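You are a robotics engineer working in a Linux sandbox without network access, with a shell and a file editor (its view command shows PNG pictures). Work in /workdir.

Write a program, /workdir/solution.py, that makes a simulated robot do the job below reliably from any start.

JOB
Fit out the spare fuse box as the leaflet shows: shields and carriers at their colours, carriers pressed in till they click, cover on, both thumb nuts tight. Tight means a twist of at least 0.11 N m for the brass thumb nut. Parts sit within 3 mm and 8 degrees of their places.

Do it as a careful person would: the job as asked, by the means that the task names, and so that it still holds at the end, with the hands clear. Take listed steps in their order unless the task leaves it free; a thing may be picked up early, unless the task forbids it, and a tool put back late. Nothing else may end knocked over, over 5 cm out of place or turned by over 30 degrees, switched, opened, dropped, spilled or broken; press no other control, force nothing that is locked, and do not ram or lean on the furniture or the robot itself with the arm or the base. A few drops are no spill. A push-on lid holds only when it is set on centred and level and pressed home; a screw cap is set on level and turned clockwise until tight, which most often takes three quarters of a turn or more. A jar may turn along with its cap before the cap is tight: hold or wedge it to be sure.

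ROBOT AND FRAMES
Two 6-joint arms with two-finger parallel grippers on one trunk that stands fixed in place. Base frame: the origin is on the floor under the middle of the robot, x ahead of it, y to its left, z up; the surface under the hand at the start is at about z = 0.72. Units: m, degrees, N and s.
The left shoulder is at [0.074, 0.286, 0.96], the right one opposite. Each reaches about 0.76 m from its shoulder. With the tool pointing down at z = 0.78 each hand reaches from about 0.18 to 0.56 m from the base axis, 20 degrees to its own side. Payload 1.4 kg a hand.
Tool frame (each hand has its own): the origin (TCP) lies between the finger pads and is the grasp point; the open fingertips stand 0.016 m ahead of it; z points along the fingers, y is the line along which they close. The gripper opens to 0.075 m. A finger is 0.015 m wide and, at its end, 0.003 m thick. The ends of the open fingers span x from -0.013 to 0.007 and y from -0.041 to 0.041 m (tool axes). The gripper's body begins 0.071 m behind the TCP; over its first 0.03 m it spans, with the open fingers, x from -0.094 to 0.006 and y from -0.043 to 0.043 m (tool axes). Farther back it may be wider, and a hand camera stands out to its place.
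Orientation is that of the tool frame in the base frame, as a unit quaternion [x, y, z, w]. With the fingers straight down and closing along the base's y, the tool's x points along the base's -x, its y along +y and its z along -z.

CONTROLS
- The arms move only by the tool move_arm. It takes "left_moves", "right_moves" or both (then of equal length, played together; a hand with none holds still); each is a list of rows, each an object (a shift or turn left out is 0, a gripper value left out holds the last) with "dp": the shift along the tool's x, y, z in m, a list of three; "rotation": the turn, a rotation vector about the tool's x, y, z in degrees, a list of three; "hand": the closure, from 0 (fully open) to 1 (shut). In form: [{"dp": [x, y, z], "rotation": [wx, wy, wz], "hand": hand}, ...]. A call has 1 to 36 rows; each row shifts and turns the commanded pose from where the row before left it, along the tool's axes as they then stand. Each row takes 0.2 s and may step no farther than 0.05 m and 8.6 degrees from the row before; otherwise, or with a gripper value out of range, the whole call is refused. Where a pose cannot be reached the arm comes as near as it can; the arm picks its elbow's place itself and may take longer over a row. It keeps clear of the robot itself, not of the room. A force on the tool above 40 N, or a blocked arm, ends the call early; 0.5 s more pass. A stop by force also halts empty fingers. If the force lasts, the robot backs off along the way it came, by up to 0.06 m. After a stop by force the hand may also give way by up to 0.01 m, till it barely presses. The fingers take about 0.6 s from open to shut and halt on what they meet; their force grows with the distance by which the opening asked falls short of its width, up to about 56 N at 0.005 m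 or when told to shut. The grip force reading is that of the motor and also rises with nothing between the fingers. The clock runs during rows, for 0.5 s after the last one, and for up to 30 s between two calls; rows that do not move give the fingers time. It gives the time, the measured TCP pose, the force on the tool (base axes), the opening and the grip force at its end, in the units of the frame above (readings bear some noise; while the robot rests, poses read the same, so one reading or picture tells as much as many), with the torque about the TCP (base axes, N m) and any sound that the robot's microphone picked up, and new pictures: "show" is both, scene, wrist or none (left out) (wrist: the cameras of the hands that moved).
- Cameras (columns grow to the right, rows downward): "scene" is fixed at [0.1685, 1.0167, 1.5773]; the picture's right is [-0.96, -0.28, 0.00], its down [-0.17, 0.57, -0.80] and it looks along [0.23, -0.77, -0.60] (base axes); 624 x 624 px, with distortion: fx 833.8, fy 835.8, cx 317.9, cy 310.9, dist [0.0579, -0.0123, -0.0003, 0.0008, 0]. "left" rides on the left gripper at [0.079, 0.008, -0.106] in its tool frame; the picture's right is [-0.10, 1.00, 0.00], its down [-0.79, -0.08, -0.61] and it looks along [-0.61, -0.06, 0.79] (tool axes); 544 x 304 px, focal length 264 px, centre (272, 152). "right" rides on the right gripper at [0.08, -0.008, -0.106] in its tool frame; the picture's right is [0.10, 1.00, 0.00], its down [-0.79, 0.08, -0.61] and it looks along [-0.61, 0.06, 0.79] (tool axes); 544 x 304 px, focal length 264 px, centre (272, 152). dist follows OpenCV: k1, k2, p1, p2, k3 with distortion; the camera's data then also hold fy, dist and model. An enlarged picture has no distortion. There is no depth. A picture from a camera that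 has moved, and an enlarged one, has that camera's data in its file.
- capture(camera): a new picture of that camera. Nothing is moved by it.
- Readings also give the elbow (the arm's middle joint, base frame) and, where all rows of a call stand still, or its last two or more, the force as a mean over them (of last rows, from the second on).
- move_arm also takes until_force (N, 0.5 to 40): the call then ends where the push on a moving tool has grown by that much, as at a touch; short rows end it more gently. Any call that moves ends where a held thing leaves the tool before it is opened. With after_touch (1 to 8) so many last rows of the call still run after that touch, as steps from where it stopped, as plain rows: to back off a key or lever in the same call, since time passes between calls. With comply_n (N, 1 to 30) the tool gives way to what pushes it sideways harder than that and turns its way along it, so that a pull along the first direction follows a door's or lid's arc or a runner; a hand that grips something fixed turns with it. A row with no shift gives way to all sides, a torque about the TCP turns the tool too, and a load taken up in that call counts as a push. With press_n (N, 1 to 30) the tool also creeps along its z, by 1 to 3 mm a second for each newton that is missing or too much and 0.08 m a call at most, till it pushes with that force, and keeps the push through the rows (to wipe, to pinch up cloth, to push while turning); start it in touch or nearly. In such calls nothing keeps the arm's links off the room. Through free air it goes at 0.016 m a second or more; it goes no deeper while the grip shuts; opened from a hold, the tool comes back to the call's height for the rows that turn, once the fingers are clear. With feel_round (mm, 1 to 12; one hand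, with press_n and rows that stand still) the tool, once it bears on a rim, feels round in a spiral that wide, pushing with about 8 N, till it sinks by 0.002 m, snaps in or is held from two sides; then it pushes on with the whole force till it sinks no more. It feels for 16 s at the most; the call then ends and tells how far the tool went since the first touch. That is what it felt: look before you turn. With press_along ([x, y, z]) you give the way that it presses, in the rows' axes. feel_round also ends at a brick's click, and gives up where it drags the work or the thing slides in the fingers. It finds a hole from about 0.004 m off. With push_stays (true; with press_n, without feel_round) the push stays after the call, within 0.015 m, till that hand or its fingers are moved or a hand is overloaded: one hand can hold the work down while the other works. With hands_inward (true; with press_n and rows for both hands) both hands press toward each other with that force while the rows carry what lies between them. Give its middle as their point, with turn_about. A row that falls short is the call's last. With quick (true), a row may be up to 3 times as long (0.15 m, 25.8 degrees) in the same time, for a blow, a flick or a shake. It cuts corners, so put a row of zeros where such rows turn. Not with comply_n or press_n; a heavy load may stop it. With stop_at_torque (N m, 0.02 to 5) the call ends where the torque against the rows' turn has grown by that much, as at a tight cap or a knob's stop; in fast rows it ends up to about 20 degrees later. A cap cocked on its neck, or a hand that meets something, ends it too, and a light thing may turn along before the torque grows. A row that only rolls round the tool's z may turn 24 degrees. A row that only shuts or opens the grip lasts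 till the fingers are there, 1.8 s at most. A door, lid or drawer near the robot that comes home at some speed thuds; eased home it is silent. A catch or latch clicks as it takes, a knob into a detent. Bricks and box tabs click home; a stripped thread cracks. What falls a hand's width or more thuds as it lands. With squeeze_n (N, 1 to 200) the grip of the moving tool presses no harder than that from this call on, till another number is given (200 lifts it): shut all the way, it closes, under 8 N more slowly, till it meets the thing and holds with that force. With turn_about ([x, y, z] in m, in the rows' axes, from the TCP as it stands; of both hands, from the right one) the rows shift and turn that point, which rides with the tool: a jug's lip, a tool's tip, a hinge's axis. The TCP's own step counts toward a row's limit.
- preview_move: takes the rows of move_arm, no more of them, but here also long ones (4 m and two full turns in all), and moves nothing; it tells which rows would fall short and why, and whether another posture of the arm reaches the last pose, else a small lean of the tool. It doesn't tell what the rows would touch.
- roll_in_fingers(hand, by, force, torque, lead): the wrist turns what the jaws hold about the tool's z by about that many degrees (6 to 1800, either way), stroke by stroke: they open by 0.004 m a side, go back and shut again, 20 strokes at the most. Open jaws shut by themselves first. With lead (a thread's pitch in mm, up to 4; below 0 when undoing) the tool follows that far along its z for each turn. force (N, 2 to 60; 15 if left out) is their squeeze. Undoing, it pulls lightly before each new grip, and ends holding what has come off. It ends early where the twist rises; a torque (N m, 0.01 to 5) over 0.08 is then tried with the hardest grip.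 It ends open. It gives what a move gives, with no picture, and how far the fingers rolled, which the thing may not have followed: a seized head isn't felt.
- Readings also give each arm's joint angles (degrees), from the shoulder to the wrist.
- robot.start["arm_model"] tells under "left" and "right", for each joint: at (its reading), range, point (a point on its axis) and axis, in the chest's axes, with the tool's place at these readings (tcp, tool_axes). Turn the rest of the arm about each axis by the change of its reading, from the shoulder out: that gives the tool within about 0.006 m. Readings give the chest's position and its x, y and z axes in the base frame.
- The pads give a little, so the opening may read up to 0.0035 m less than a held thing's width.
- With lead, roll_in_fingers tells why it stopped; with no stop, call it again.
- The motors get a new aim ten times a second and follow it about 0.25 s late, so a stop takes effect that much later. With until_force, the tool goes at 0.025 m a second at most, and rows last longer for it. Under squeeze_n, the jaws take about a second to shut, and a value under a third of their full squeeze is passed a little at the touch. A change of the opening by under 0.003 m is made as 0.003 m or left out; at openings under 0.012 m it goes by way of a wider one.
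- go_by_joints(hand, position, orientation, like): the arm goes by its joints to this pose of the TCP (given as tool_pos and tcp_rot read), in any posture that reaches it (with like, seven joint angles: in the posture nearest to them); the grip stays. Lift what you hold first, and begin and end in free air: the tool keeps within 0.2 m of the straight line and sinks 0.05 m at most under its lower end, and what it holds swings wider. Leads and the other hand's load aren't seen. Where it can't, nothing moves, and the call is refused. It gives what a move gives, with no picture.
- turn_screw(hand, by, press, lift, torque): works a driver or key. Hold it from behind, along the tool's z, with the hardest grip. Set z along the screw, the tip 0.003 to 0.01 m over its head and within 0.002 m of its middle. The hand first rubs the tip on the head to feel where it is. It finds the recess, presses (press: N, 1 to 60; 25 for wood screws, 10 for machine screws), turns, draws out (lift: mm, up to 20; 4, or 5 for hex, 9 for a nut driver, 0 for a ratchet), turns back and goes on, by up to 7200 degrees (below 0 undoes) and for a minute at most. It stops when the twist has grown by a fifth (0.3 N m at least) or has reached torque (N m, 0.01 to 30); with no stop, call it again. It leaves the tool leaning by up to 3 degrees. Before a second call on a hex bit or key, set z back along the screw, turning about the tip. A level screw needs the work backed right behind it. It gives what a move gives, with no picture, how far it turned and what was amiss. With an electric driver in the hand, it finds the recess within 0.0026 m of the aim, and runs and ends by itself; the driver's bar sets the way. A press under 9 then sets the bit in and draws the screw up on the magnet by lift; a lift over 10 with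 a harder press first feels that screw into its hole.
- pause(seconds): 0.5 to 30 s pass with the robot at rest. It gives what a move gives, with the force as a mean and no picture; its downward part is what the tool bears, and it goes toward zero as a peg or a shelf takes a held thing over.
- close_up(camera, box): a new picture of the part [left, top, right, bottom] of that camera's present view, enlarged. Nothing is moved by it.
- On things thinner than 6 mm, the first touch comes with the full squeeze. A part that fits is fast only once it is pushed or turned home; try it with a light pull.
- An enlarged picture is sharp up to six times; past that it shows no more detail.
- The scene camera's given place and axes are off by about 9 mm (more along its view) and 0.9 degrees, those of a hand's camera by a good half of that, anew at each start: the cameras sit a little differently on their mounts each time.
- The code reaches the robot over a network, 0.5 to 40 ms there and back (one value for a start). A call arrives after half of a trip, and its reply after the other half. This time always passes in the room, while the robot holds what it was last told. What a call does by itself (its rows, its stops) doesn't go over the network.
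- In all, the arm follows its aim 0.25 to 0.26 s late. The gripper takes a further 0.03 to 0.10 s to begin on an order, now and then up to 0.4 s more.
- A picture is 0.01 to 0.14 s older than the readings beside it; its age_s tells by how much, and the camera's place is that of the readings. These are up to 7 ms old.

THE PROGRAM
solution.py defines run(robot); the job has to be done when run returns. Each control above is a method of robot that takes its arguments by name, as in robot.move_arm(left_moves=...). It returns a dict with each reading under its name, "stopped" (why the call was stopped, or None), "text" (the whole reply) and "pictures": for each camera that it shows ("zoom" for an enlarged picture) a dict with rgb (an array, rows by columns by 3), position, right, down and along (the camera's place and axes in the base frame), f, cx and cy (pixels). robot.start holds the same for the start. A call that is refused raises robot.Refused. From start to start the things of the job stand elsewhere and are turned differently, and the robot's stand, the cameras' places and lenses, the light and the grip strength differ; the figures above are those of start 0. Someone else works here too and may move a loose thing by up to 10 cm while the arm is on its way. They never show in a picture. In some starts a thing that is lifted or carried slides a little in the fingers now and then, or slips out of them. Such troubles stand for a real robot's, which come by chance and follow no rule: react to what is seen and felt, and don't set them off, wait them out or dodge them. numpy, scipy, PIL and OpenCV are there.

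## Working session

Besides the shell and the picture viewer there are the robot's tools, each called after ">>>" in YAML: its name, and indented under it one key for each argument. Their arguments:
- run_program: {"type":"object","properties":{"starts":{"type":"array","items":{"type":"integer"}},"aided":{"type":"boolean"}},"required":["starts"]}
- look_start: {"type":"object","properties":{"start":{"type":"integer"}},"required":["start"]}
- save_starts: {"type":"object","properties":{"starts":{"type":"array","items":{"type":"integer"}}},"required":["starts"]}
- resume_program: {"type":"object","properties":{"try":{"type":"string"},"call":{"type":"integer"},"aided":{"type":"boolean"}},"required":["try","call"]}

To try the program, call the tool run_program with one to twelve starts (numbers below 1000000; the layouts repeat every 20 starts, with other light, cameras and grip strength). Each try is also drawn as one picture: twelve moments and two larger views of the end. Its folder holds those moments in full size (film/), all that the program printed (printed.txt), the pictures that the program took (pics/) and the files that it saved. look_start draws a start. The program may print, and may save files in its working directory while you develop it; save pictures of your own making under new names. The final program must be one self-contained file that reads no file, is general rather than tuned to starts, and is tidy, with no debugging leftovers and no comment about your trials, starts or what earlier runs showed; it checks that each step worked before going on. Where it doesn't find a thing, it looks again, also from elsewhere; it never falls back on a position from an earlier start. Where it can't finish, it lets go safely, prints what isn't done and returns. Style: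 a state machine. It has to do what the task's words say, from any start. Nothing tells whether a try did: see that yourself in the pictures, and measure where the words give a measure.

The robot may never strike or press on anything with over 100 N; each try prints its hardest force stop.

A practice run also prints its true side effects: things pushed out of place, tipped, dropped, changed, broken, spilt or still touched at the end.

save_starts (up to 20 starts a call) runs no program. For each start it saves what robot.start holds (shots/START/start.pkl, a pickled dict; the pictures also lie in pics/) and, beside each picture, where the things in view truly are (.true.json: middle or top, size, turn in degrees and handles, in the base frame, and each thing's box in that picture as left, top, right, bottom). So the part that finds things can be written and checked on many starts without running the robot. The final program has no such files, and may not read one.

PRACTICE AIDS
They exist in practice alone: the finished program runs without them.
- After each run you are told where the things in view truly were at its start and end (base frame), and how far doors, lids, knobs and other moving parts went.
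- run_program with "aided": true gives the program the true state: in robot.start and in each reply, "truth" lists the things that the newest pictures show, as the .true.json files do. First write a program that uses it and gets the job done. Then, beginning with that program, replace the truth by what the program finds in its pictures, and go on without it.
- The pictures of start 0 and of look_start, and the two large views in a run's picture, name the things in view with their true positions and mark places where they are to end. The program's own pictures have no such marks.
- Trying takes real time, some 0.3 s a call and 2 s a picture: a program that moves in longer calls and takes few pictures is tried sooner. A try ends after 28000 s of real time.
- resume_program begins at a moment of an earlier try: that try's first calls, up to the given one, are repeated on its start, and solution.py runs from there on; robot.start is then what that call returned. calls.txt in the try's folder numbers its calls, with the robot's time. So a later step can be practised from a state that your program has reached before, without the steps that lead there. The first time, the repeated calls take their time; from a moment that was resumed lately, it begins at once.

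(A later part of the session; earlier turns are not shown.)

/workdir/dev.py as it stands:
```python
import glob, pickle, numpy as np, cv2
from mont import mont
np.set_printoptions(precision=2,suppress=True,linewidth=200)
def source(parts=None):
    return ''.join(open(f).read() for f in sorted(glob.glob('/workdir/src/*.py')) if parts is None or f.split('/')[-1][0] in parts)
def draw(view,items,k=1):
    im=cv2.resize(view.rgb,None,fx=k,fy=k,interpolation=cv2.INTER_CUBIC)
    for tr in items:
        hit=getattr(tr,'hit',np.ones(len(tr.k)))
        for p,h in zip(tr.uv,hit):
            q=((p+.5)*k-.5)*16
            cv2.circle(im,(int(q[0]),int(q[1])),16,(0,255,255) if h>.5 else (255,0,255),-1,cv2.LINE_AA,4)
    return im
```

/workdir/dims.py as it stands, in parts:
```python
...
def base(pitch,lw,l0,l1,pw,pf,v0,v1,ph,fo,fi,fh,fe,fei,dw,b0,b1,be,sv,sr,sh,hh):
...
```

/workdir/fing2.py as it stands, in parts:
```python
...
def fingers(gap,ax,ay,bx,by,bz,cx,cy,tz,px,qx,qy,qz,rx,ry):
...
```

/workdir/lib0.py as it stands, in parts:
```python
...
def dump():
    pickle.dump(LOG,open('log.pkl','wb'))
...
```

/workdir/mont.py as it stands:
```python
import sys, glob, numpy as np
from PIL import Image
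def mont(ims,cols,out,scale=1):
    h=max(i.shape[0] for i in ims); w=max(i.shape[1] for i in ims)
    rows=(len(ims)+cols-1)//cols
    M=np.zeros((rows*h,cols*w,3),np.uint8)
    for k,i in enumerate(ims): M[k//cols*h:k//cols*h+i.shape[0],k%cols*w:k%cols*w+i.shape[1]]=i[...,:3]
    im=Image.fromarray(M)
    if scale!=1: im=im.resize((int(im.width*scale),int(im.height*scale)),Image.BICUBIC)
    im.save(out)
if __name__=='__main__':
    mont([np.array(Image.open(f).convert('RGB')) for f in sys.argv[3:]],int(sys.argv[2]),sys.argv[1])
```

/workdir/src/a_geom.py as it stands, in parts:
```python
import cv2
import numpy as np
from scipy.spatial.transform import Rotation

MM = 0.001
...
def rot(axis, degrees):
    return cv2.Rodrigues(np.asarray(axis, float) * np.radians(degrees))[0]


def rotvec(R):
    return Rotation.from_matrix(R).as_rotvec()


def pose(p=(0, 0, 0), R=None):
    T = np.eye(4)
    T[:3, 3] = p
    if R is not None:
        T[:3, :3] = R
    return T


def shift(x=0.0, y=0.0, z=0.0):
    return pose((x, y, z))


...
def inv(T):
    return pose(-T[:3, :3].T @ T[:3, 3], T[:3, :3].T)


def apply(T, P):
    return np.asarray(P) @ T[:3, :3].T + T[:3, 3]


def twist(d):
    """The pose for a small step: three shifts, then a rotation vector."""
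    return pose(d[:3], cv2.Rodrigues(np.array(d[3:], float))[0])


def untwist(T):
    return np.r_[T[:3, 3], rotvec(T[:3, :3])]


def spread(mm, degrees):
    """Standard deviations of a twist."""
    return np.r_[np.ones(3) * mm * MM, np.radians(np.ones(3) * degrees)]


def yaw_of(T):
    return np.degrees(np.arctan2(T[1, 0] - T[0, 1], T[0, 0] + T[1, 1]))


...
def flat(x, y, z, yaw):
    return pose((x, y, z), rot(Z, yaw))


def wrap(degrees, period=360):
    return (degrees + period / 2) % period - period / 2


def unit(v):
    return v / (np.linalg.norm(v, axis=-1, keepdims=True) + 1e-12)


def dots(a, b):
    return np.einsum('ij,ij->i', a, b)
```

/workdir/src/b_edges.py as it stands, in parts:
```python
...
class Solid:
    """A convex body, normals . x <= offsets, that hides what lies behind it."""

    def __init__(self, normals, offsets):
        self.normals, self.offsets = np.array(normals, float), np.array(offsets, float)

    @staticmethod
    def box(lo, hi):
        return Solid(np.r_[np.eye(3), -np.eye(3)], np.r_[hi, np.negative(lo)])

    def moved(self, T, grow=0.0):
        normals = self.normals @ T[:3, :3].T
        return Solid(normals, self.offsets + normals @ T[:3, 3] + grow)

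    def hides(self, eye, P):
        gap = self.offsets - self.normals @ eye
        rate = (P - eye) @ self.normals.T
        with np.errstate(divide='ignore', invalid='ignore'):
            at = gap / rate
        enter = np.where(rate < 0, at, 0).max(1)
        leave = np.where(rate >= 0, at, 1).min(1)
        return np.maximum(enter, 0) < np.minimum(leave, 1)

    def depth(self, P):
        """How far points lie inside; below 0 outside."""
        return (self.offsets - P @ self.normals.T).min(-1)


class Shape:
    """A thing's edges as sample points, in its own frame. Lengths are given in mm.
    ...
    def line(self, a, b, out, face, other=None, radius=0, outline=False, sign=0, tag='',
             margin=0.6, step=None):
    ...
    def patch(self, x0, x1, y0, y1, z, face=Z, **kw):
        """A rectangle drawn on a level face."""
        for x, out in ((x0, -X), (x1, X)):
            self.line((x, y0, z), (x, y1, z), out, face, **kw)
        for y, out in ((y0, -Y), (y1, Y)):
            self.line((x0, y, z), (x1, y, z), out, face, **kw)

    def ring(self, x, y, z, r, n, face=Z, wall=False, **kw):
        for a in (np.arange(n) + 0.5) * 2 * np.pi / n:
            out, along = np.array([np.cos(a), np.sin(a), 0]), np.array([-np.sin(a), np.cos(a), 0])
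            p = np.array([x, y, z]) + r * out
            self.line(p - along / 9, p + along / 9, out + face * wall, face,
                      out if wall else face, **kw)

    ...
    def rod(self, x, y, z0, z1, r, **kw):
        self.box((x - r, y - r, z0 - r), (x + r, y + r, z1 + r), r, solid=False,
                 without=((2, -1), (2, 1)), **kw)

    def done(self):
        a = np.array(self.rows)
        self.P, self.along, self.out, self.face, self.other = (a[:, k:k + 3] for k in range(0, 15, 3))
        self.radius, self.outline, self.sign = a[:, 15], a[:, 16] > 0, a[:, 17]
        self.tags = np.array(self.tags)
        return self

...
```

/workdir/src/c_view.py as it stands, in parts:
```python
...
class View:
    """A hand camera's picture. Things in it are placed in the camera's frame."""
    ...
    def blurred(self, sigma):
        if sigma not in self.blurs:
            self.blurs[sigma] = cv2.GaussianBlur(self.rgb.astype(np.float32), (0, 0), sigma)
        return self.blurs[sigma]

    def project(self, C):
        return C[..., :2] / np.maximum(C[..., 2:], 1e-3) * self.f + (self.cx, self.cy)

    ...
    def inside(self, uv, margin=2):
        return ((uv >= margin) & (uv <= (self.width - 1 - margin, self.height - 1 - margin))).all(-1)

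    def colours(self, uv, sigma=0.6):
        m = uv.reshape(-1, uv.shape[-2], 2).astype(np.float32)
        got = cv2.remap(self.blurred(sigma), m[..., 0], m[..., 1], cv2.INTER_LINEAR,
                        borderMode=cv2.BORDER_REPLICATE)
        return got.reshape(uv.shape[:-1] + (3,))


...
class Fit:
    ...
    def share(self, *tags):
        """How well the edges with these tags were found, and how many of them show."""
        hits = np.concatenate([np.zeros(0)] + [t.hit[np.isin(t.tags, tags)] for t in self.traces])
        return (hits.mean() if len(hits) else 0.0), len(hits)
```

```bash
cd /workdir && python3 - <<'E'
import re
s=open('src/a_geom.py').read()
s=s.replace("from scipy.spatial.transform import Rotation\n","from scipy.spatial import ConvexHull\nfrom scipy.spatial.transform import Rotation\n")
s=s.replace('''def unit(v):''','''def levelled(T, z=None):
    return flat(T[0, 3], T[1, 3], T[2, 3] if z is None else z, yaw_of(T))


def square(R):
    """The rotation nearest to a matrix of rounded axes."""
    return Rotation.from_matrix(R).as_matrix()


def norm(v):
    return np.linalg.norm(v, axis=-1)


def unit(v):''').replace("v / (np.linalg.norm(v, axis=-1, keepdims=True) + 1e-12)","v / (norm(v)[..., None] + 1e-12)")
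s=s.replace('''def dots(a, b):''','''def corners(lo, hi):
    return np.array(list(itertools.product(*zip(lo, hi))), float)


def dots(a, b):''').replace("import cv2\n","import itertools\n\nimport cv2\n")
open('src/a_geom.py','w').write(s)
s=open('src/b_edges.py').read()
s=s.replace('''    def moved(self, T, grow=0.0):''','''    @staticmethod
    def around(points):
        planes = np.unique(ConvexHull(points).equations.round(6), axis=0)
        return Solid(planes[:, :3], -planes[:, 3])

    def moved(self, T, grow=0.0):''')
open('src/b_edges.py','w').write(s)
E
cat > src/d_shapes.py <<'E'
# ---------------------------------------------------------------- the kit

TABLE = 0.720           # heights in m
TRAY = TABLE + 0.004
PLATE = TABLE + 0.020
PITCH = 32.0            # between the base's ways, mm
STUD = 106.0            # from the middle of the ways to each stud, mm
WAYS = ('white', 'white', 'blue', 'yellow', 'red', 'green')     # counted from the main switch


def way_y(way):
    return (way - 2.5) * PITCH


def block(lo, hi):
    return Solid.box(np.array(lo) * MM, np.array(hi) * MM)


def base_shape():
    """Origin on the plate amid the ways; x away from the labels, y away from the switch."""
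    s = Shape(3.5)
    for way in range(6):
        y = way_y(way)
        s.patch(-51.95, -39.75, y - 11.1, y + 11.1, 0.2, sign=-1, step=2, tag='label')
    s.box((-54.8, -173.3, -6), (54.8, 124.5, 0.2), outline=False, without=((2, -1),), solid=False,
          tag='plate')
    s.patch(-27.45, 27.45, -95.45, 95.45, 4, tag='frame', step=5)
    s.patch(-24.6, 24.6, -92.55, 92.55, 4, tag='frame', step=5)
    for k in range(5):
        y = (k - 2) * PITCH
        for side in (-1, 1):
            s.line((-24.6, y + side * 3.5, 4), (24.6, y + side * 3.5, 4), side * Y, Z, tag='frame')
        s.solids.append(block((-24.5, y - 3.3, 0), (24.5, y + 3.3, 3.7)))
    for side in (-1, 1):
        s.patch(side * 14.05 - 2.1, side * 14.05 + 2.1, -85.8, 85.8, 0.2, tag='bus')
        s.rod(0, side * STUD, 1, 41, 2.85, step=2, tag='stud')
        s.ring(0, side * STUD, 50, 2, 10, tag='tip', margin=0)
        s.solids.append(block((-1.9, side * STUD - 1.9, 0), (1.9, side * STUD + 1.9, 49)))
    s.solids.append(block((-41, -168, 0), (41, -124, 26)))
    return s.done()


def shield_shape():
    s = Shape(2)
    s.box((-24, -12, 0), (24, 12, 12), outline=False, tag='body')
    for x in (-14, 14):
        s.patch(x - 2, x + 2, -4.75, 4.75, 12, step=1.2, margin=0.4, sign=1, tag='mark')
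    return s.done()


def carrier_shape():
    s = Shape(2)
    s.box((-22, -10, 0), (22, 10, 14), 1.5, tag='body', without=((2, 1),))
    s.box((-22, -10, 14), (22, 10, 22), 1.5, tag='body', without=((2, -1),))
    s.patch(-12, 12, -2, 2, 22, step=1.5, margin=0.4, tag='mark')
    for side in (-1, 1):
        s.line((-20, side * 9.8, 14), (20, side * 9.8, 14), Z, side * Y, tag='seam')
        s.line((side * 21.8, -8, 14), (side * 21.8, 8, 14), Z, side * X, tag='seam')
        s.box((side * 14 - 1, -3.75, -18), (side * 14 + 1, 3.75, 0), without=((2, 1),), step=1.5,
              tag='blade')
    return s.done()


def cover_shape():
    s = Shape(4)
    s.box((-32, -117, 0), (32, 117, 41), outline=False, tag='body')
    for side in (-1, 1):
        s.ring(0, side * STUD, 41, 3.65, 16, sign=1, tag='mark')
    s.box((-7, -24, 41), (7, 24, 53), outline=False, margin=2, tag='handle')
    return s.done()


def nut_shape():
    s = Shape(1.5)
    s.ring(0, 0, 12, 9.7, 32, tag='body')
    s.ring(0, 0, 12, 3.3, 16, tag='mark')
    s.ring(0, 0, 1, 10, 32, face=-Z, wall=True, outline=True, tag='body')
    s.rod(0, 0, 1.5, 11, 10, tag='body')
    s.solids.append(block((-6.5, -6.5, 1.5), (6.5, 6.5, 11.5)))
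    return s.done()


class Kind:
    """A sort of part: its edges, and the box in mm that its body fills."""

    def __init__(self, name, shape, lo, hi):
        self.name, self.shape = name, shape
        self.lo, self.hi = np.array(lo) * MM, np.array(hi) * MM
        self.solid = Solid.box(self.lo, self.hi)


BASE = base_shape()
SHIELD = Kind('shield', shield_shape(), (-24, -12, 0), (24, 12, 12))
CARRIER = Kind('carrier', carrier_shape(), (-22, -10, 0), (22, 10, 22))
COVER = Kind('cover', cover_shape(), (-32, -117, 0), (32, 117, 41))
NUT = Kind('nut', nut_shape(), (-10, -10, 0), (10, 10, 12))


# ---------------------------------------------------------------- the hand

OPEN = 0.075
FINGERTIP = np.array([6, 0, 15.5]) * MM     # the pads' corner on the camera's side
FINGER = ((15.5, -7.8, 2.6), (-11.6, -29.5, 7.6), (-45, -57, 21.5), (-70, -70, 25))  # z, far x, thickness


def fingers_shape(gap):
    s = Shape(1.5)
    for side in (-1, 1):
        tip, end, near, kink, root, corner, heel, far = (
            (x, side * (y + gap / MM / 2), z) for x, y, z in (
                (6, 0.8, 15.5), (6, 2.3, 15.5), (6.15, 3.3, 12.3), (6.25, 7.6, -12.3),
                (6.35, 21.5, -45.7), (6, 0, 15.3), (-7.8, 0, 14), (-48.5, 1.6, -35.7)))
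        s.line(tip, end, Z, X, sign=1, step=0.3, margin=0.2)
        s.line(near, kink, side * Y, X, sign=1)
        s.line(kink, root, side * Y, X, sign=1, step=2)
        s.line(corner, heel, Z, -side * Y, sign=1, step=1)
        s.line(heel, far, Z - X, -side * Y, sign=1, step=2.5)
    return s.done()


def finger_sections(gap):
    """The corners of each convex piece of the two fingers."""
    for side in (-1, 1):
        for pair in zip(FINGER, FINGER[1:]):
            yield np.array([(x * MM, side * (gap / 2 + y * MM), z * MM)
                            for z, far, thick in pair for x in (far, 6.5) for y in (0, thick)])


def hand_solids(gap):
    return [*map(Solid.around, finger_sections(gap)), block((-94, -65, -101), (8, 65, -62))]
E
cat > src/e_arm.py <<'E'


# ---------------------------------------------------------------- the arms

JOINTS = [0, 1, 3, 4, 5, 6]             # among the seven readings
SHOULDER, ELBOW, WRIST = 1, 2, slice(3, 6)
LAG = np.array([[0.4, 1.1, 0.7, 0.7, 0.6, 0.65], [-0.4, -1.45, -0.9, -0.7, -0.55, -0.6]])
STIFFNESS = np.radians([80, 80, 80, 10, 10, 10])        # N m a degree
DOWN = np.diag([-1.0, 1, -1])


class Setback(Exception):
    """A step did not go as meant; the job takes stock and tries again."""


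def hand_pose(p, yaw=0.0, lean=0.0):
    """Fingers down, the camera on the robot's side at yaw 0; the hand leans to the camera's side."""
    return pose(p, rot(Z, yaw) @ rot(Y, -lean) @ DOWN)


class Chain:
    """An arm's joints, as the robot's own model gives them."""

    def __init__(self, start, side):
        model = start['arm_model'][side]
        chest = pose(start['chest position'], square(np.array(start['chest axes']).T))
        self.zero = np.array(model['at'])[JOINTS]
        self.low, self.high = np.array(model['range'])[JOINTS].T
        self.points = apply(chest, np.array(model['point'])[JOINTS])
        self.axes = unit(np.array(model['axis'])[JOINTS] @ chest[:3, :3].T)
        self.tool = chest @ pose(model['tcp'], square(np.array(model['tool_axes']).T))

    def forward(self, q):
        """The tool's pose, and its shift and turn for a degree of each joint."""
        T, axes, points = np.eye(4), [], []
        for axis, point, angle in zip(self.axes, self.points, q - self.zero):
            axes.append(T[:3, :3] @ axis)
            points.append(apply(T, point))
            R = rot(axis, angle)
            T = T @ pose(point - R @ point, R)
        T = T @ self.tool
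        return T, np.radians(np.c_[np.cross(axes, T[:3, 3] - np.array(points)), axes].T)

    def inverse(self, goal, q):
        for _ in range(40):
            T, J = self.forward(q)
            miss = np.r_[goal[:3, 3] - T[:3, 3], rotvec(goal[:3, :3] @ T[:3, :3].T)]
            if np.abs(miss).max() < 2e-6:
                return q
            step = np.linalg.solve(J.T @ J + 1e-10 * np.eye(6), J.T @ miss)
            q = q + step * min(1, 25 / np.abs(step).max())
            q[ELBOW] = max(q[ELBOW], 18)
        return None

    def room(self, q):
        """Degrees to the nearest limit; a nearly straight elbow counts as one."""
        return min((q - self.low).min(), (self.high - q).min(), (q[ELBOW] - 24) / 2)


class Arm:
    """One arm with its hand and camera. Poses are true ones, as far as the camera has taught.

    The joints are springs with friction, so each is aimed past its goal by its lag, and is
    aimed at where it stands when it is to stay.
    """

    def __init__(self, robot, side):
        self.robot, self.side, self.sign = robot, side, 1 if side == 'left' else -1
        self.chain = Chain(robot.start, side)
        self.stand, self.offsets, self.lag = np.zeros(3), np.zeros(6), LAG.copy()
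        self.sightings, self.sounds = [], ''
        self.read(robot.start)
        self.aim, self.in_step = self.q.copy(), False
        picture = robot.start['pictures'][side]
        axes = np.array([picture[k] for k in ('right', 'down', 'along')]).T
        self.mount = inv(self.tool) @ pose(picture['position'], square(axes))
        self.finger_mount, self.mount_cov = self.mount, np.diag(spread(4, 0.4) ** 2)

    # -- where it is

    def read(self, reply):
        self.reply = reply
        q = np.array(reply[self.side + '_joint angles'])[JOINTS]
        T, J = self.chain.forward(q)
        J, miss = J[:3], np.array(reply[self.side + '_tool_pos']) - T[:3, 3]
        self.q = q + J.T @ np.linalg.solve(J @ J.T + 1e-6 * np.eye(3), miss)
        self.gap = reply[self.side + '_finger_gap']
        self.force = np.array(reply.get(self.side + '_mean force', reply[self.side + '_wrist_force']))

    def forward(self, q):
        T, J = self.chain.forward(q + self.offsets)
        return pose(self.stand) @ T, J

    def inverse(self, T, near=None):
        """The readings at which the tool is at T, or None."""
        if near is None:
            out = T[:3, 3] - self.chain.points[0]
            heading = np.degrees(np.arctan2(out[1], out[0]))
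            roll = wrap(heading - yaw_of(T @ pose(R=DOWN)))
            near = np.array([-self.sign * heading, 45, 70, 55, 90, -self.sign * roll])
        q = self.chain.inverse(pose(-self.stand) @ T, near + self.offsets)
        return None if q is None else q - self.offsets

    def room(self, *poses):
        """The least joint room at these tool poses; below 0 if one is out of reach."""
        qs = (self.inverse(T) for T in poses)
        return min(-9 if q is None else self.chain.room(q) for q in qs)

    @property
    def tool(self):
        return self.forward(self.q)[0]

    @property
    def camera(self):
        return self.tool @ self.mount

    # -- moving

    def send(self, aims, rest=0, **options):
        """Aim the joints at each of these angles in turn, then wait `rest` rows."""
        rows, here = [], self.chain.forward(self.aim)[0]
        for aim in aims:
            whole = untwist(inv(here) @ self.chain.forward(aim)[0])
            n = int(max(norm(whole[:3]) / 0.04, np.degrees(norm(whole[3:])) / 7)) + 1
            for q in np.linspace(self.aim, aim, n + 1)[1:]:
                there = self.chain.forward(q)[0]
                step = untwist(inv(here) @ there)
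                rows.append({'dp': step[:3].tolist(), 'rotation': np.degrees(step[3:]).tolist()})
                here = there
            self.aim = np.array(aim)
        rows += [{}] * rest
        for k in range(0, len(rows), 36):
            self.play(rows[k:k + 36], **options)

    def play(self, rows, **options):
        self.read(self.robot.move_arm(**{self.side + '_moves': rows}, **options))
        if self.reply['stopped']:
            self.aim, self.in_step = self.q.copy(), False
            raise Setback(self.reply['stopped'])

    def led(self, path):
        """The aims that draw the joints along a path against their friction."""
        path = np.array(path)
        steps = np.diff(np.r_[[self.q], path], axis=0)
        stays = np.abs(path - self.q).max(0) < 0.12
        lag, aims = np.zeros(6), []
        for q, step in zip(path, steps):
            lag = np.where(np.abs(step) < 0.01, lag, np.where(step > 0, *self.lag))
            if not aims:
                aims.append(self.q + np.where(stays, 0, 0.8 * lag))
            aims.append(np.where(stays, self.q, q + lag))
        return aims

    def learn_lag(self, before):
        lag = self.aim - self.q
        for j in np.flatnonzero(np.abs(self.q - before) > 1):
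            row = int(lag[j] < 0)
            if self.in_step and 0.3 < lag[j] / LAG[row, j] < 2.2:
                self.lag[row, j] += 0.2 * (lag[j] - self.lag[row, j])

    def path_to(self, goal, pace, start=None):
        """Joint angles along a straight line to a tool pose, `pace` m apart."""
        start = self.q if start is None else start
        here = self.forward(start)[0]
        close = norm(untwist(inv(here) @ goal)[3:]) < 0.5
        end = self.inverse(goal, start if close else None)
        if end is None or self.chain.room(end) < 1.5:
            raise Setback(f'the {self.side} hand does not reach there')
        n = int(max(norm(goal[:3, 3] - here[:3, 3]), np.abs(end - start).max() * 0.005) / pace) + 1
        path = []
        for s in np.arange(1, n + 1) / n:
            q = start + s * (end - start)
            T = pose(here[:3, 3] + s * (goal - here)[:3, 3], self.forward(q)[0][:3, :3])
            on_line = self.inverse(T, q)
            path.append(q if on_line is None or self.chain.room(on_line) < 1.5 else on_line)
        return path

    def move(self, *goals, pace=0.025, rest=3, free=True):
        """Go straight to each tool pose in turn; `free` if nothing is touched on the way."""
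        path, before = [], self.q
        for goal in goals:
            path += self.path_to(goal, pace, path[-1] if path else None)
        self.send(self.led(path), rest)
        if free and rest:
            self.learn_lag(before)

    def rise(self, by, **options):
        self.move(shift(z=by) @ self.tool, **options)

    def get_in_step(self):
        """In free air, make the robot's own aim known again, after a call that has changed it."""
        T = self.chain.forward(self.q)[0]
        self.aim = self.q.copy()
        self.read(self.robot.go_by_joints(
            hand=self.side, position=T[:3, 3].tolist(), like=np.insert(self.q, 2, 0).tolist(),
            orientation=Rotation.from_matrix(T[:3, :3]).as_quat().tolist()))
        self.in_step = not self.reply['stopped']

    def grip(self, gap, squeeze=None):
        """Open the fingers to a gap; at 0 they shut on what is there."""
        options = {} if squeeze is None else {'squeeze_n': squeeze}
        self.play([{'hand': float(np.clip(1 - gap / OPEN, 0, 1))}, {}, {}], **options)

    # -- seeing

    def look(self, around=None, zoom=3):
        """A picture, or an enlarged one around a point in the camera's frame."""
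        if around is None:
            self.wide = View(self.robot.capture(camera=self.side)['pictures'][self.side])
            return self.wide
        size = np.array([self.wide.width, self.wide.height])
        half = size / zoom / 2
        middle = np.clip(self.wide.project(np.asarray(around)), half, size - half)
        box = np.r_[middle - half, middle + half].round().astype(int).tolist()
        return View(self.robot.close_up(camera=self.side, box=box)['pictures']['zoom'])

    def hiders(self):
        """The hand's own parts in the camera's frame."""
        return [s.moved(inv(self.mount), 0.5 * MM) for s in hand_solids(self.gap)]

    def find_fingers(self):
        """Learn how the camera sits on the hand from the outline of the open fingers."""
        self.look()
        guess, shape = inv(self.mount), fingers_shape(self.gap)
        view = self.look(apply(guess, (0.006, 0, -0.015)), 2)
        ray = unit(apply(guess, FINGERTIP))
        fits = [Fit([view], shape, guess, spread(4, 0.4), search=12, start=pose(ray * k * MM) @ guess)
                for k in range(-14, 15, 2)]
        best = max(fits, key=lambda fit: fit.score)
        if best.score < 0.55:
            return False
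        self.mount = self.finger_mount = inv(best.T)
        self.mount_cov = best.cov + np.diag(spread(0.3, 0.25) ** 2)
        return True

    def calibrate(self, base, fit):
        """Learn the joints' errors from one more sight of the base, which stands at `base`."""
        seen = base @ inv(fit.T)
        lever = np.eye(6)
        lever[:3, 3:] = np.cross(inv(fit.T)[:3, 3], np.eye(3))
        lever = np.kron(np.eye(2), base[:3, :3]) @ lever
        cov = 4 * lever @ fit.cov @ lever.T + np.diag(spread(0.7, 0.15) ** 2)
        self.sightings.append((self.q, seen, np.linalg.inv(cov)))
        prior = np.zeros((14, 14))
        prior[:8, :8] = np.diag(np.array([0.02, 0.02, 3, 1, 1, 3, 2, 3]) ** -2.0)
        prior[8:, 8:] = np.linalg.inv(self.mount_cov)
        x = np.r_[self.stand[:2], self.offsets, untwist(self.mount @ inv(self.finger_mount))]
        for _ in range(3):
            H, g = prior.copy(), -prior @ x
            for q, seen, weight in self.sightings:
                tool, joints = self.forward(q)
                camera = tool @ self.mount
                lever = np.eye(6)
                lever[:3, 3:] = np.cross((camera - tool)[:3, 3], np.eye(3))
                J = np.c_[np.eye(6)[:, :2], lever @ joints, lever @ np.kron(np.eye(2), tool[:3, :3])]
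                miss = np.r_[(seen - camera)[:3, 3], rotvec(seen[:3, :3] @ camera[:3, :3].T)]
                trust = 1 / (1 + miss @ weight @ miss / 30) if len(self.sightings) > 5 else 1
                H, g = H + trust * J.T @ weight @ J, g + trust * J.T @ weight @ miss
            x = x + np.linalg.solve(H, g)
            self.stand, self.offsets = np.r_[x[:2], 0], x[2:8]
            self.mount = twist(x[8:]) @ self.finger_mount
E
python3 - <<'E'
import numpy as np
c=np.array([1.,2,3]); r=np.array([.3,-.1,.2]); print(np.cross(c,np.eye(3))@r, np.cross(r,c))
import pickle
s=pickle.load(open('/workdir/shots/0/start.pkl','rb'))
import sys; sys.path.insert(0,'/workdir')
from dev import *
exec(source('abcde'))
class R: start=s
for side in('left','right'):
    a=Arm(R,side); print(a.q,a.inverse(a.tool)); 
    for p,y,l in(([.45,.1,.8],0,20),([.45,0,.8],80*a.sign*-1,20),([.5,.3*a.sign,.8],30,20)): print(a.inverse(hand_pose(p,y,l)))
E
```

```text
[-0.7 -0.7  0.7] [-0.7 -0.7  0.7]
[43.52 15.49 82.4  81.71 89.29 42.8 ] [43.52 15.49 82.4  81.71 89.29 42.8 ]
[28.13 38.17 95.47 28.57 99.27 26.67]
[ 36.34  50.64  72.67  41.93  76.33 -41.9 ]
[  1.06  38.65  94.58  29.45 100.16  29.5 ]
[ 4.18 20.44 88.61 70.76 89.21  4.  ] [ 4.18 20.44 88.61 70.76 89.21  4.  ]
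None
[ 36.32  50.62  72.71  41.92  76.34 -41.91]
[ -1.06  38.66  94.57  29.45  79.84 -29.51]
```

```bash
cd /workdir && cat > src/f_find.py <<'E'


# ---------------------------------------------------------------- finding things

def tints(rgb):
    """How strongly colours are blue, yellow, red and green."""
    r, g, b = np.moveaxis(rgb, -1, 0)
    top = rgb.max(-1) + 15
    return {'blue': (b - r) / top - 0.5 * np.maximum(g - b, 0) / top,
            'yellow': (np.minimum(r, g) - b - np.abs(r - g)) / top,
            'red': (r - np.maximum(g, b) - 2 * np.maximum(g - b, 0)) / top,
            'green': (g - np.maximum(r, b)) / top * 1.5}


def blobs(field, levels, smallest=12):
    """Outlines of the patches in which a field passes each of the levels."""
    for level in levels:
        mask = cv2.morphologyEx((field > level).astype(np.uint8), cv2.MORPH_OPEN, np.ones((3, 3)))
        for outline in cv2.findContours(mask, cv2.RETR_EXTERNAL, cv2.CHAIN_APPROX_SIMPLE)[0]:
            if cv2.contourArea(outline) >= smallest:
                yield cv2.convexHull(outline)[:, 0].astype(np.float32)


def centroid(outline):
    m = cv2.moments(outline)
    return np.array([m['m10'], m['m01']]) / m['m00']


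def on_level(view, camera, uv, z):
    """Where the rays through pixels meet the level z."""
    rays = view.rays(uv) @ camera[:3, :3].T
    return camera[:3, 3] + rays * (z - camera[2, 3]) / np.minimum(rays[..., 2:], -0.02)


def label_places():
    return np.array([(-45.85, way_y(way), 0) for way in range(6)]) * MM


def labels_agree(view, T, hiders):
    """Whether the coloured labels that show have their ways' colours, with the base at T."""
    votes = []
    for place, colour in zip(label_places(), WAYS):
        C = apply(T, place + np.array([(x, y, 0) for x in (-4.6, 4.6) for y in (-8, 0, 8)]) * MM)
        uv = view.project(C)
        free = view.inside(uv) & (C[:, 2] > 0.02)
        for solid in hiders:
            free &= ~solid.hides(np.zeros(3), C)
        if free.sum() >= 3 and colour != 'white':
            tint = tints(np.median(view.colours(uv[free]), axis=0))
            votes.append(max(tint, key=tint.get) == colour and tint[colour] > 0.06)
    return sum(votes) >= 2 and sum(votes) > 0.6 * len(votes)


def find_base(view, camera, hiders, doubt):
    """The base's fit, from its row of coloured labels; `doubt` is that of the camera's pose."""
    spots = []
    for colour, field in tints(view.blurred(0.8)).items():
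        for outline in blobs(field, (0.15, 0.3)):
            area = cv2.contourArea(on_level(view, camera, outline, PLATE)[:, :2].astype(np.float32))
            if 90 < area / MM ** 2 < 450:
                spots.append((WAYS.index(colour), on_level(view, camera, centroid(outline), PLATE)))
    places, guesses = label_places(), []
    for (i, a), (j, b) in itertools.combinations(sorted(spots, key=lambda s: s[0]), 2):
        if i < j and 0.8 < norm(b - a) / norm(places[j] - places[i]) < 1.25:
            R = rot(Z, np.degrees(np.arctan2(a[0] - b[0], b[1] - a[1])))
            T = pose((a + b) / 2 - R @ (places[i] + places[j]) / 2, R)
            backing = {k for k, p in spots if norm(apply(T, places[k]) - p) < 0.007}
            guesses.append((len(backing) + (j - i) / 10, T))
    fits = []
    for _, T in sorted(guesses, key=lambda g: -g[0])[:6]:
        guess = inv(camera) @ T
        rough = Fit([view], BASE, guess, doubt, hiders, reach=5, tags=('label',))
        fit = Fit([view], BASE, guess, doubt, hiders, reach=5, start=rough.T)
        if fit.share('label')[0] > 0.5 and fit.score > 0.3 and labels_agree(view, fit.T, hiders):
            fits.append(fit)
    return max(fits, key=lambda fit: fit.score, default=None)
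E
cat > t.py <<'E'
from dev import *
import time
exec(source('abcdef'))
def cam(p): return pose(p['position'],square(np.c_[p['right'],p['down'],p['along']]))
for st in(0,2,7):
    L=pickle.load(open(f'runs/008_start{st}/log.pkl','rb'))
    for side in('left','right'):
        ls=[l for l in L if l['tag']=='k' and l['side']==side]; out=[]; t0=time.time()
        for l in ls:
            C=cam(l['pic']); M=inv(pose(l['p'],l['R']))@C; H=[s.moved(inv(M),2*MM) for s in hand_solids(.075)]
            F=find_base(View(l['pic']),C,H,spread(15,4)); out.append('--' if F is None else f'{F.score:.2f}/{F.share("label")[0]:.1f}')
        print(st,side,' '.join(out),round(time.time()-t0))
E
python3 t.py
```

```text
0 left 0.77/0.7 0.77/0.8 0.78/0.8 0.76/0.8 0.76/0.8 0.74/0.7 0.79/0.8 0.77/0.8 0.77/0.8 0.75/0.8 0.80/0.8 0.75/0.9 0.76/0.8 0.80/0.9 0.81/0.8 0.74/0.8 0.77/0.8 0.77/0.8 0.77/0.8 0.75/0.8 5
0 right 0.81/0.9 0.79/0.8 0.80/0.8 0.79/0.8 0.79/0.8 0.81/0.8 0.82/0.8 0.77/0.8 0.81/0.8 0.80/0.8 0.78/0.9 -- 0.79/0.8 0.80/0.9 -- -- 0.78/0.8 0.78/0.8 0.75/0.8 0.79/0.8 4
2 left 0.74/0.8 0.76/0.8 0.77/0.8 -- 0.73/0.8 0.74/0.8 0.72/0.8 0.77/0.9 -- 0.75/0.8 0.75/0.8 0.76/0.8 0.76/0.8 0.76/0.8 0.75/0.8 0.75/0.7 0.76/0.8 0.75/0.8 0.75/0.8 0.76/0.8 3
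2 right 0.79/0.9 0.78/0.8 0.78/0.8 0.79/0.8 0.76/0.8 0.76/0.8 0.77/0.8 0.75/0.8 0.79/0.8 0.80/0.8 -- 0.76/0.9 -- -- -- 0.76/0.8 0.77/0.8 0.77/0.8 0.76/0.8 0.75/0.7 3
7 left 0.80/0.8 0.81/0.8 0.80/0.9 0.78/0.8 0.80/0.9 0.77/0.8 0.79/0.8 0.77/0.7 -- 0.76/0.8 0.81/0.8 0.80/0.8 0.77/0.8 -- 0.81/0.8 -- 0.78/0.8 0.79/0.8 0.81/0.9 -- 3
7 right 0.78/0.8 0.73/0.8 0.74/0.8 0.75/0.8 0.73/0.8 0.72/0.7 0.73/0.7 0.73/0.7 0.72/0.7 0.72/0.8 -- -- -- -- -- 0.73/0.8 0.73/0.7 0.73/0.8 0.72/0.8 0.53/0.8 3
```

```bash
cd /workdir && cat > src/h_job.py <<'E'


# ---------------------------------------------------------------- the job

CLEAR = 0.86            # the hands travel at this height, over everything on the table


def viewing_pose(arm, point, distance, yaw=0.0, lean=0.0):
    """A tool pose whose camera shows a point above the fingertips; it leans more if it must."""
    for more in range(0, 45, 5):
        R = hand_pose((0, 0, 0), yaw, lean + more)[:3, :3]
        sight = arm.mount[:3, :3] @ unit(np.array([0, -0.25, 1]))
        T = pose(point - R @ (arm.mount[:3, 3] + distance * sight), R)
        T[2, 3] = max(T[2, 3], CLEAR)
        if arm.room(T) > 6:
            return T
    return None


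class Job:
    def __init__(self, robot):
        self.robot = robot
        self.arms = self.left, self.right = Arm(robot, 'left'), Arm(robot, 'right')
        self.base = None
        self.parts = []

    def park(self, arm):
        arm.move(hand_pose((0.3, arm.sign * 0.44, 0.95)), pace=0.035, rest=0)

    def learn_hand(self, arm):
        for x, y, yaw in ((0.4, 0.36, 0), (0.42, 0.22, 20), (0.4, 0.42, -30), (0.36, 0.3, 50)):
            arm.move(hand_pose((x, arm.sign * y, 0.9), arm.sign * yaw, 10), pace=0.035)
            if arm.find_fingers():
                return
        raise Setback(f'the {arm.side} camera does not show its fingers well')

    def learn_arm(self, arm):
        """Look at the base from several postures, to learn how far the readings are off."""
        views = ((0, 0.27, 0, 5), (0.05, 0.2, 0, 25), (-0.03, 0.22, -55, 5), (0.08, 0.22, -15, -5),
                 (0.08, 0.22, 40, 15), (0, 0.2, -30, 30), (0.03, 0.3, 15, 15), (-0.05, 0.3, -10, 20))
        for along, distance, yaw, lean in views:
            middle = shift(0.45, 0.05, PLATE) if self.base is None else self.base
            T = viewing_pose(arm, apply(middle, (-0.02, arm.sign * along, 0)), distance, arm.sign * yaw, lean)
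            if T is None:
                continue
            arm.move(T, pace=0.035, rest=5)
            fit = find_base(arm.look(), arm.camera, arm.hiders(), spread(15, 4))
            if fit is not None:
                if self.base is None:
                    self.base = levelled(arm.camera @ fit.T, PLATE)
                arm.calibrate(self.base, fit)
            if len(arm.sightings) >= 6:
                break
        if len(arm.sightings) < 3:
            raise Setback('the base is not to be seen')
E
cat > devhooks.py <<'E'


import pickle as _pk, time as _time
np.set_printoptions(precision=2, suppress=True, linewidth=220)
_out = open('log.txt', 'w'); _LOG = []
def P(*a): print(*a, file=_out, flush=True)
_look = Arm.look
def _look2(self, around=None, zoom=3):
    v = _look(self, around, zoom); v.n = len(_LOG)
    _LOG.append(dict(side=self.side, pic=dict(rgb=v.rgb, f=v.f, cx=v.cx + .5, cy=v.cy + .5), camera=self.camera, mount=self.mount, gap=self.gap, q=self.q, zoom=around is not None, truth=self.reply.get('truth')))
    return v
Arm.look = _look2
_cal = Arm.calibrate
def _cal2(self, base, fit):
    e = untwist(inv(base) @ self.camera @ fit.T) / spread(1, 1); _cal(self, base, fit)
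    if len(self.sightings) < 8 or np.abs(e[:3]).max() > 3: P(' cal', self.side[0], f'{fit.score:.2f}', 'innov', e, 'off', self.offsets, self.stand[:2] * 1000)
Arm.calibrate = _cal2
def _dump(): _pk.dump(_LOG, open('log.pkl', 'wb'))
E
cat > build.py <<'E'
import sys
from dev import source
s=source()
for f in sys.argv[1:]: s+='\n\n'+open(f).read()
compile(s,'solution.py','exec'); open('/workdir/solution.py','w').write(s)
E
cat > x1.py <<'E'
def run(robot):
    job=Job(robot)
    try:
        for arm in job.arms: arm.get_in_step(); job.park(arm)
        for arm in job.arms:
            m0=arm.mount; job.learn_hand(arm); P('mount',untwist(arm.mount@inv(m0))/spread(1,1)); job.learn_arm(arm); P('base',job.base[:3,3],yaw_of(job.base),arm.lag)
            for dx,dy in((-.04,.31),(.08,.31),(.02,.22),(.02,.4)):
                T=viewing_pose(arm,np.array([job.base[0,3]+dx,job.base[1,3]-.025+arm.sign*dy,TRAY]),.27)
                arm.move(T,pace=.035,rest=5); P('err',untwist(inv(T)@arm.tool)/spread(1,1)); arm.look(); _LOG[-1]['tag']='survey'; _LOG[-1]['base']=job.base
            job.park(arm)
    finally: _dump()
E
python3 build.py devhooks.py x1.py
```

```text
(no output)
```

>>> run_program:
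  starts: [4,10,12,13,7,26]
  aided: true

```text
start 4: the program ran to its end; ended at 96 s after 56 calls; force stops 0; side effects: none; picture: runs/012_start4/film.png
truly, at the start (base frame, m): six-way fuse base middle [0.448, -0.03, 0.755], turned -90.0 degrees; green fuse shield middle [0.39, 0.276, 0.73], turned -24.0 degrees; red fuse shield middle [0.321, 0.343, 0.73], turned -91.0 degrees; yellow fuse shield middle [0.405, 0.202, 0.73], turned -91.0 degrees; blue fuse shield middle [0.319, 0.203, 0.73], turned -91.0 degrees; white fuse shield middle [0.407, 0.342, 0.73], turned -91.0 degrees; white fuse shield middle [0.32, 0.273, 0.73], turned -91.0 degrees; fuse cover middle [0.5, 0.271, 0.75], turned -91.0 degrees; green fuse carrier middle [0.341, -0.394, 0.745], turned -92.0 degrees; red fuse carrier middle [0.431, -0.257, 0.745], turned -92.0 degrees; yellow fuse carrier middle [0.345, -0.254, 0.745], turned -92.0 degrees; blue fuse carrier middle [0.48, -0.339, 0.734], turned 47.0 degrees; white fuse carrier middle [0.343, -0.324, 0.745], turned -92.0 degrees; white fuse carrier middle [0.427, -0.397, 0.745], turned -92.0 degrees; brass thumb nut middle [0.527, -0.3, 0.73], turned 75.0 degrees; brass thumb nut middle [0.514, -0.369, 0.73], turned -92.0 degrees
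truly, at the end (base frame, m): six-way fuse base middle [0.448, -0.03, 0.755], turned -90.0 degrees; green fuse shield middle [0.39, 0.276, 0.73], turned -24.0 degrees; red fuse shield middle [0.321, 0.343, 0.73], turned -91.0 degrees; yellow fuse shield middle [0.405, 0.202, 0.73], turned -91.0 degrees; blue fuse shield middle [0.319, 0.203, 0.73], turned -91.0 degrees; white fuse shield middle [0.407, 0.342, 0.73], turned -91.0 degrees; white fuse shield middle [0.32, 0.273, 0.73], turned -91.0 degrees; fuse cover middle [0.5, 0.271, 0.75], turned -91.0 degrees; green fuse carrier middle [0.341, -0.394, 0.745], turned -92.0 degrees; red fuse carrier middle [0.431, -0.257, 0.745], turned -92.0 degrees; yellow fuse carrier middle [0.345, -0.254, 0.745], turned -92.0 degrees; blue fuse carrier middle [0.48, -0.339, 0.734], turned 47.0 degrees; white fuse carrier middle [0.343, -0.324, 0.745], turned -92.0 degrees; white fuse carrier middle [0.427, -0.397, 0.745], turned -92.0 degrees; brass thumb nut middle [0.527, -0.3, 0.73], turned 75.0 degrees; brass thumb nut middle [0.514, -0.369, 0.73], turned -92.0 degrees

start 10: the program ran to its end; ended at 92 s after 56 calls; force stops 0; side effects: none; picture: runs/012_start10/film.png
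truly, at the start (base frame, m): six-way fuse base middle [0.49, -0.031, 0.755], turned -87.0 degrees; green fuse shield middle [0.451, 0.281, 0.73], turned -176.0 degrees; red fuse shield middle [0.387, 0.352, 0.73], turned -88.0 degrees; yellow fuse shield middle [0.478, 0.215, 0.73], turned -88.0 degrees; blue fuse shield middle [0.392, 0.212, 0.73], turned -88.0 degrees; white fuse shield middle [0.473, 0.355, 0.73], turned -88.0 degrees; white fuse shield middle [0.389, 0.282, 0.73], turned -88.0 degrees; fuse cover middle [0.569, 0.289, 0.75], turned -88.0 degrees; green fuse carrier middle [0.396, -0.405, 0.745], turned -90.0 degrees; red fuse carrier middle [0.482, -0.265, 0.745], turned -90.0 degrees; yellow fuse carrier middle [0.396, -0.265, 0.745], turned -90.0 degrees; blue fuse carrier middle [0.533, -0.313, 0.734], turned -171.0 degrees; white fuse carrier middle [0.396, -0.335, 0.745], turned -90.0 degrees; white fuse carrier middle [0.482, -0.405, 0.745], turned -90.0 degrees; brass thumb nut middle [0.573, -0.266, 0.73], turned 0.0 degrees; brass thumb nut middle [0.568, -0.375, 0.73], turned -90.0 degrees
truly, at the end (base frame, m): six-way fuse base middle [0.49, -0.031, 0.755], turned -87.0 degrees; green fuse shield middle [0.451, 0.281, 0.73], turned -176.0 degrees; red fuse shield middle [0.387, 0.352, 0.73], turned -88.0 degrees; yellow fuse shield middle [0.478, 0.215, 0.73], turned -88.0 degrees; blue fuse shield middle [0.392, 0.212, 0.73], turned -88.0 degrees; white fuse shield middle [0.473, 0.355, 0.73], turned -88.0 degrees; white fuse shield middle [0.389, 0.282, 0.73], turned -88.0 degrees; fuse cover middle [0.569, 0.289, 0.75], turned -88.0 degrees; green fuse carrier middle [0.396, -0.405, 0.745], turned -90.0 degrees; red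 fuse carrier middle [0.482, -0.265, 0.745], turned -90.0 degrees; yellow fuse carrier middle [0.396, -0.265, 0.745], turned -90.0 degrees; blue fuse carrier middle [0.533, -0.313, 0.734], turned -171.0 degrees; white fuse carrier middle [0.396, -0.335, 0.745], turned -90.0 degrees; white fuse carrier middle [0.482, -0.405, 0.745], turned -90.0 degrees; brass thumb nut middle [0.573, -0.266, 0.73], turned 0.0 degrees; brass thumb nut middle [0.568, -0.375, 0.73], turned -90.0 degrees

start 12: the program ran to its end; ended at 92 s after 56 calls; force stops 0; side effects: none; picture: runs/012_start12/film.png
truly, at the start (base frame, m): six-way fuse base middle [0.479, 0.119, 0.755], turned -88.0 degrees; green fuse shield middle [0.465, 0.425, 0.73], turned -89.0 degrees; red fuse shield middle [0.378, 0.493, 0.73], turned -89.0 degrees; yellow fuse shield middle [0.467, 0.355, 0.73], turned -89.0 degrees; blue fuse shield middle [0.381, 0.353, 0.73], turned -89.0 degrees; white fuse shield middle [0.464, 0.495, 0.73], turned -89.0 degrees; white fuse shield middle [0.379, 0.423, 0.73], turned -89.0 degrees; fuse cover middle [0.559, 0.426, 0.75], turned -89.0 degrees; green fuse carrier middle [0.4, -0.25, 0.745], turned -88.0 degrees; red fuse carrier middle [0.482, -0.107, 0.745], turned -88.0 degrees; yellow fuse carrier middle [0.396, -0.11, 0.745], turned -88.0 degrees; blue fuse carrier middle [0.513, -0.186, 0.745], turned -83.0 degrees; white fuse carrier middle [0.398, -0.18, 0.745], turned -88.0 degrees; white fuse carrier middle [0.486, -0.247, 0.745], turned -88.0 degrees; brass thumb nut middle [0.569, -0.134, 0.73], turned -88.0 degrees; brass thumb nut middle [0.571, -0.214, 0.73], turned -88.0 degrees
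truly, at the end (base frame, m): six-way fuse base middle [0.479, 0.119, 0.755], turned -88.0 degrees; green fuse shield middle [0.465, 0.425, 0.73], turned -89.0 degrees; red fuse shield middle [0.378, 0.493, 0.73], turned -89.0 degrees; yellow fuse shield middle [0.467, 0.355, 0.73], turned -89.0 degrees; blue fuse shield middle [0.381, 0.353, 0.73], turned -89.0 degrees; white fuse shield middle [0.464, 0.495, 0.73], turned -89.0 degrees; white fuse shield middle [0.379, 0.423, 0.73], turned -89.0 degrees; fuse cover middle [0.559, 0.426, 0.75], turned -89.0 degrees; green fuse carrier middle [0.4, -0.25, 0.745], turned -88.0 degrees; red fuse carrier middle [0.482, -0.107, 0.745], turned -88.0 degrees; yellow fuse carrier middle [0.396, -0.11, 0.745], turned -88.0 degrees; blue fuse carrier middle [0.513, -0.186, 0.745], turned -83.0 degrees; white fuse carrier middle [0.398, -0.18, 0.745], turned -88.0 degrees; white fuse carrier middle [0.486, -0.247, 0.745], turned -88.0 degrees; brass thumb nut middle [0.569, -0.134, 0.73], turned -88.0 degrees; fuse shield tray middle [0.471, 0.425, 0.728], turned -89.0 degrees

start 13: the program ran to its end; ended at 90 s after 54 calls; force stops 0; side effects: none; picture: runs/012_start13/film.png
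truly, at the start (base frame, m): six-way fuse base middle [0.482, 0.12, 0.755], turned -88.0 degrees; green fuse shield middle [0.501, 0.41, 0.73], turned -62.0 degrees; red fuse shield middle [0.406, 0.49, 0.73], turned -89.0 degrees; yellow fuse shield middle [0.495, 0.351, 0.73], turned -89.0 degrees; blue fuse shield middle [0.409, 0.35, 0.73], turned -89.0 degrees; white fuse shield middle [0.492, 0.491, 0.73], turned -89.0 degrees; white fuse shield middle [0.408, 0.42, 0.73], turned -89.0 degrees; fuse cover middle [0.588, 0.423, 0.75], turned -89.0 degrees; green fuse carrier middle [0.396, -0.255, 0.745], turned -90.0 degrees; red fuse carrier middle [0.482, -0.115, 0.745], turned -90.0 degrees; yellow fuse carrier middle [0.396, -0.115, 0.745], turned -90.0 degrees; blue fuse carrier middle [0.528, -0.184, 0.734], turned 179.0 degrees; white fuse carrier middle [0.396, -0.185, 0.745], turned -90.0 degrees; white fuse carrier middle [0.482, -0.255, 0.745], turned -90.0 degrees; brass thumb nut middle [0.545, -0.122, 0.73], turned -81.0 degrees; brass thumb nut middle [0.568, -0.225, 0.73], turned -90.0 degrees
truly, at the end (base frame, m): six-way fuse base middle [0.482, 0.12, 0.755], turned -88.0 degrees; green fuse shield middle [0.501, 0.41, 0.73], turned -62.0 degrees; red fuse shield middle [0.406, 0.49, 0.73], turned -89.0 degrees; yellow fuse shield middle [0.495, 0.351, 0.73], turned -89.0 degrees; blue fuse shield middle [0.409, 0.35, 0.73], turned -89.0 degrees; white fuse shield middle [0.492, 0.491, 0.73], turned -89.0 degrees; white fuse shield middle [0.408, 0.42, 0.73], turned -89.0 degrees; fuse cover middle [0.588, 0.423, 0.75], turned -89.0 degrees; green fuse carrier middle [0.396, -0.255, 0.745], turned -90.0 degrees; red fuse carrier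 middle [0.482, -0.115, 0.745], turned -90.0 degrees; yellow fuse carrier middle [0.396, -0.115, 0.745], turned -90.0 degrees; blue fuse carrier middle [0.528, -0.184, 0.734], turned 179.0 degrees; white fuse carrier middle [0.396, -0.185, 0.745], turned -90.0 degrees; white fuse carrier middle [0.482, -0.255, 0.745], turned -90.0 degrees; brass thumb nut middle [0.545, -0.122, 0.73], turned -81.0 degrees; fuse shield tray middle [0.5, 0.421, 0.728], turned -89.0 degrees

start 7: the program ran to its end; ended at 89 s after 54 calls; force stops 0; side effects: none; picture: runs/012_start7/film.png
truly, at the start (base frame, m): six-way fuse base middle [0.499, 0.064, 0.755], turned -101.0 degrees; green fuse shield middle [0.549, 0.373, 0.73], turned 12.0 degrees; red fuse shield middle [0.431, 0.441, 0.73], turned -84.0 degrees; yellow fuse shield middle [0.532, 0.312, 0.73], turned -84.0 degrees; blue fuse shield middle [0.447, 0.302, 0.73], turned -84.0 degrees; white fuse shield middle [0.517, 0.451, 0.73], turned -84.0 degrees; white fuse shield middle [0.439, 0.372, 0.73], turned -84.0 degrees; fuse cover middle [0.618, 0.391, 0.75], turned -84.0 degrees; green fuse carrier middle [0.446, -0.305, 0.745], turned -90.0 degrees; red fuse carrier middle [0.532, -0.165, 0.745], turned -90.0 degrees; yellow fuse carrier middle [0.446, -0.165, 0.745], turned -90.0 degrees; blue fuse carrier middle [0.532, -0.235, 0.745], turned -90.0 degrees; white fuse carrier middle [0.446, -0.235, 0.745], turned -90.0 degrees; white fuse carrier middle [0.532, -0.305, 0.745], turned -90.0 degrees; brass thumb nut middle [0.618, -0.195, 0.73], turned -90.0 degrees; brass thumb nut middle [0.618, -0.275, 0.73], turned -90.0 degrees
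truly, at the end (base frame, m): six-way fuse base middle [0.499, 0.064, 0.755], turned -101.0 degrees; green fuse shield middle [0.549, 0.373, 0.73], turned 12.0 degrees; red fuse shield middle [0.431, 0.441, 0.73], turned -84.0 degrees; yellow fuse shield middle [0.532, 0.312, 0.73], turned -84.0 degrees; blue fuse shield middle [0.447, 0.302, 0.73], turned -84.0 degrees; white fuse shield middle [0.517, 0.451, 0.73], turned -84.0 degrees; white fuse shield middle [0.439, 0.372, 0.73], turned -84.0 degrees; fuse cover middle [0.618, 0.391, 0.75], turned -84.0 degrees; green fuse carrier middle [0.446, -0.305, 0.745], turned -90.0 degrees; red fuse carrier middle [0.532, -0.165, 0.745], turned -90.0 degrees; yellow fuse carrier middle [0.446, -0.165, 0.745], turned -90.0 degrees; blue fuse carrier middle [0.532, -0.235, 0.745], turned -90.0 degrees; white fuse carrier middle [0.446, -0.235, 0.745], turned -90.0 degrees; white fuse carrier middle [0.532, -0.305, 0.745], turned -90.0 degrees; brass thumb nut middle [0.618, -0.195, 0.73], turned -90.0 degrees; brass thumb nut middle [0.618, -0.275, 0.73], turned -90.0 degrees

start 26: the program ran to its end; ended at 97 s after 56 calls; force stops 0; side effects: none; picture: runs/012_start26/film.png
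truly, at the start (base frame, m): six-way fuse base middle [0.467, 0.015, 0.755], turned -84.0 degrees; green fuse shield middle [0.478, 0.332, 0.73], turned -93.0 degrees; red fuse shield middle [0.396, 0.406, 0.73], turned -93.0 degrees; yellow fuse shield middle [0.474, 0.262, 0.73], turned -93.0 degrees; blue fuse shield middle [0.388, 0.267, 0.73], turned -93.0 degrees; white fuse shield middle [0.482, 0.402, 0.73], turned -93.0 degrees; white fuse shield middle [0.392, 0.337, 0.73], turned -93.0 degrees; fuse cover middle [0.572, 0.327, 0.75], turned -93.0 degrees; green fuse carrier middle [0.404, -0.362, 0.745], turned -87.0 degrees; red fuse carrier middle [0.483, -0.217, 0.745], turned -87.0 degrees; yellow fuse carrier middle [0.397, -0.222, 0.745], turned -87.0 degrees; blue fuse carrier middle [0.532, -0.303, 0.734], turned 4.0 degrees; white fuse carrier middle [0.4, -0.292, 0.745], turned -87.0 degrees; white fuse carrier middle [0.49, -0.357, 0.745], turned -87.0 degrees; brass thumb nut middle [0.561, -0.208, 0.73], turned -37.0 degrees; brass thumb nut middle [0.574, -0.323, 0.73], turned -87.0 degrees
truly, at the end (base frame, m): six-way fuse base middle [0.467, 0.015, 0.755], turned -84.0 degrees; green fuse shield middle [0.478, 0.332, 0.73], turned -93.0 degrees; red fuse shield middle [0.396, 0.406, 0.73], turned -93.0 degrees; yellow fuse shield middle [0.474, 0.262, 0.73], turned -93.0 degrees; blue fuse shield middle [0.388, 0.267, 0.73], turned -93.0 degrees; white fuse shield middle [0.482, 0.402, 0.73], turned -93.0 degrees; white fuse shield middle [0.392, 0.337, 0.73], turned -93.0 degrees; fuse cover middle [0.572, 0.327, 0.75], turned -93.0 degrees; green fuse carrier middle [0.404, -0.362, 0.745], turned -87.0 degrees; red fuse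 carrier middle [0.483, -0.217, 0.745], turned -87.0 degrees; yellow fuse carrier middle [0.397, -0.222, 0.745], turned -87.0 degrees; blue fuse carrier middle [0.532, -0.303, 0.734], turned 4.0 degrees; white fuse carrier middle [0.4, -0.292, 0.745], turned -87.0 degrees; white fuse carrier middle [0.49, -0.357, 0.745], turned -87.0 degrees; brass thumb nut middle [0.561, -0.208, 0.73], turned -37.0 degrees; brass thumb nut middle [0.574, -0.323, 0.73], turned -87.0 degrees
```

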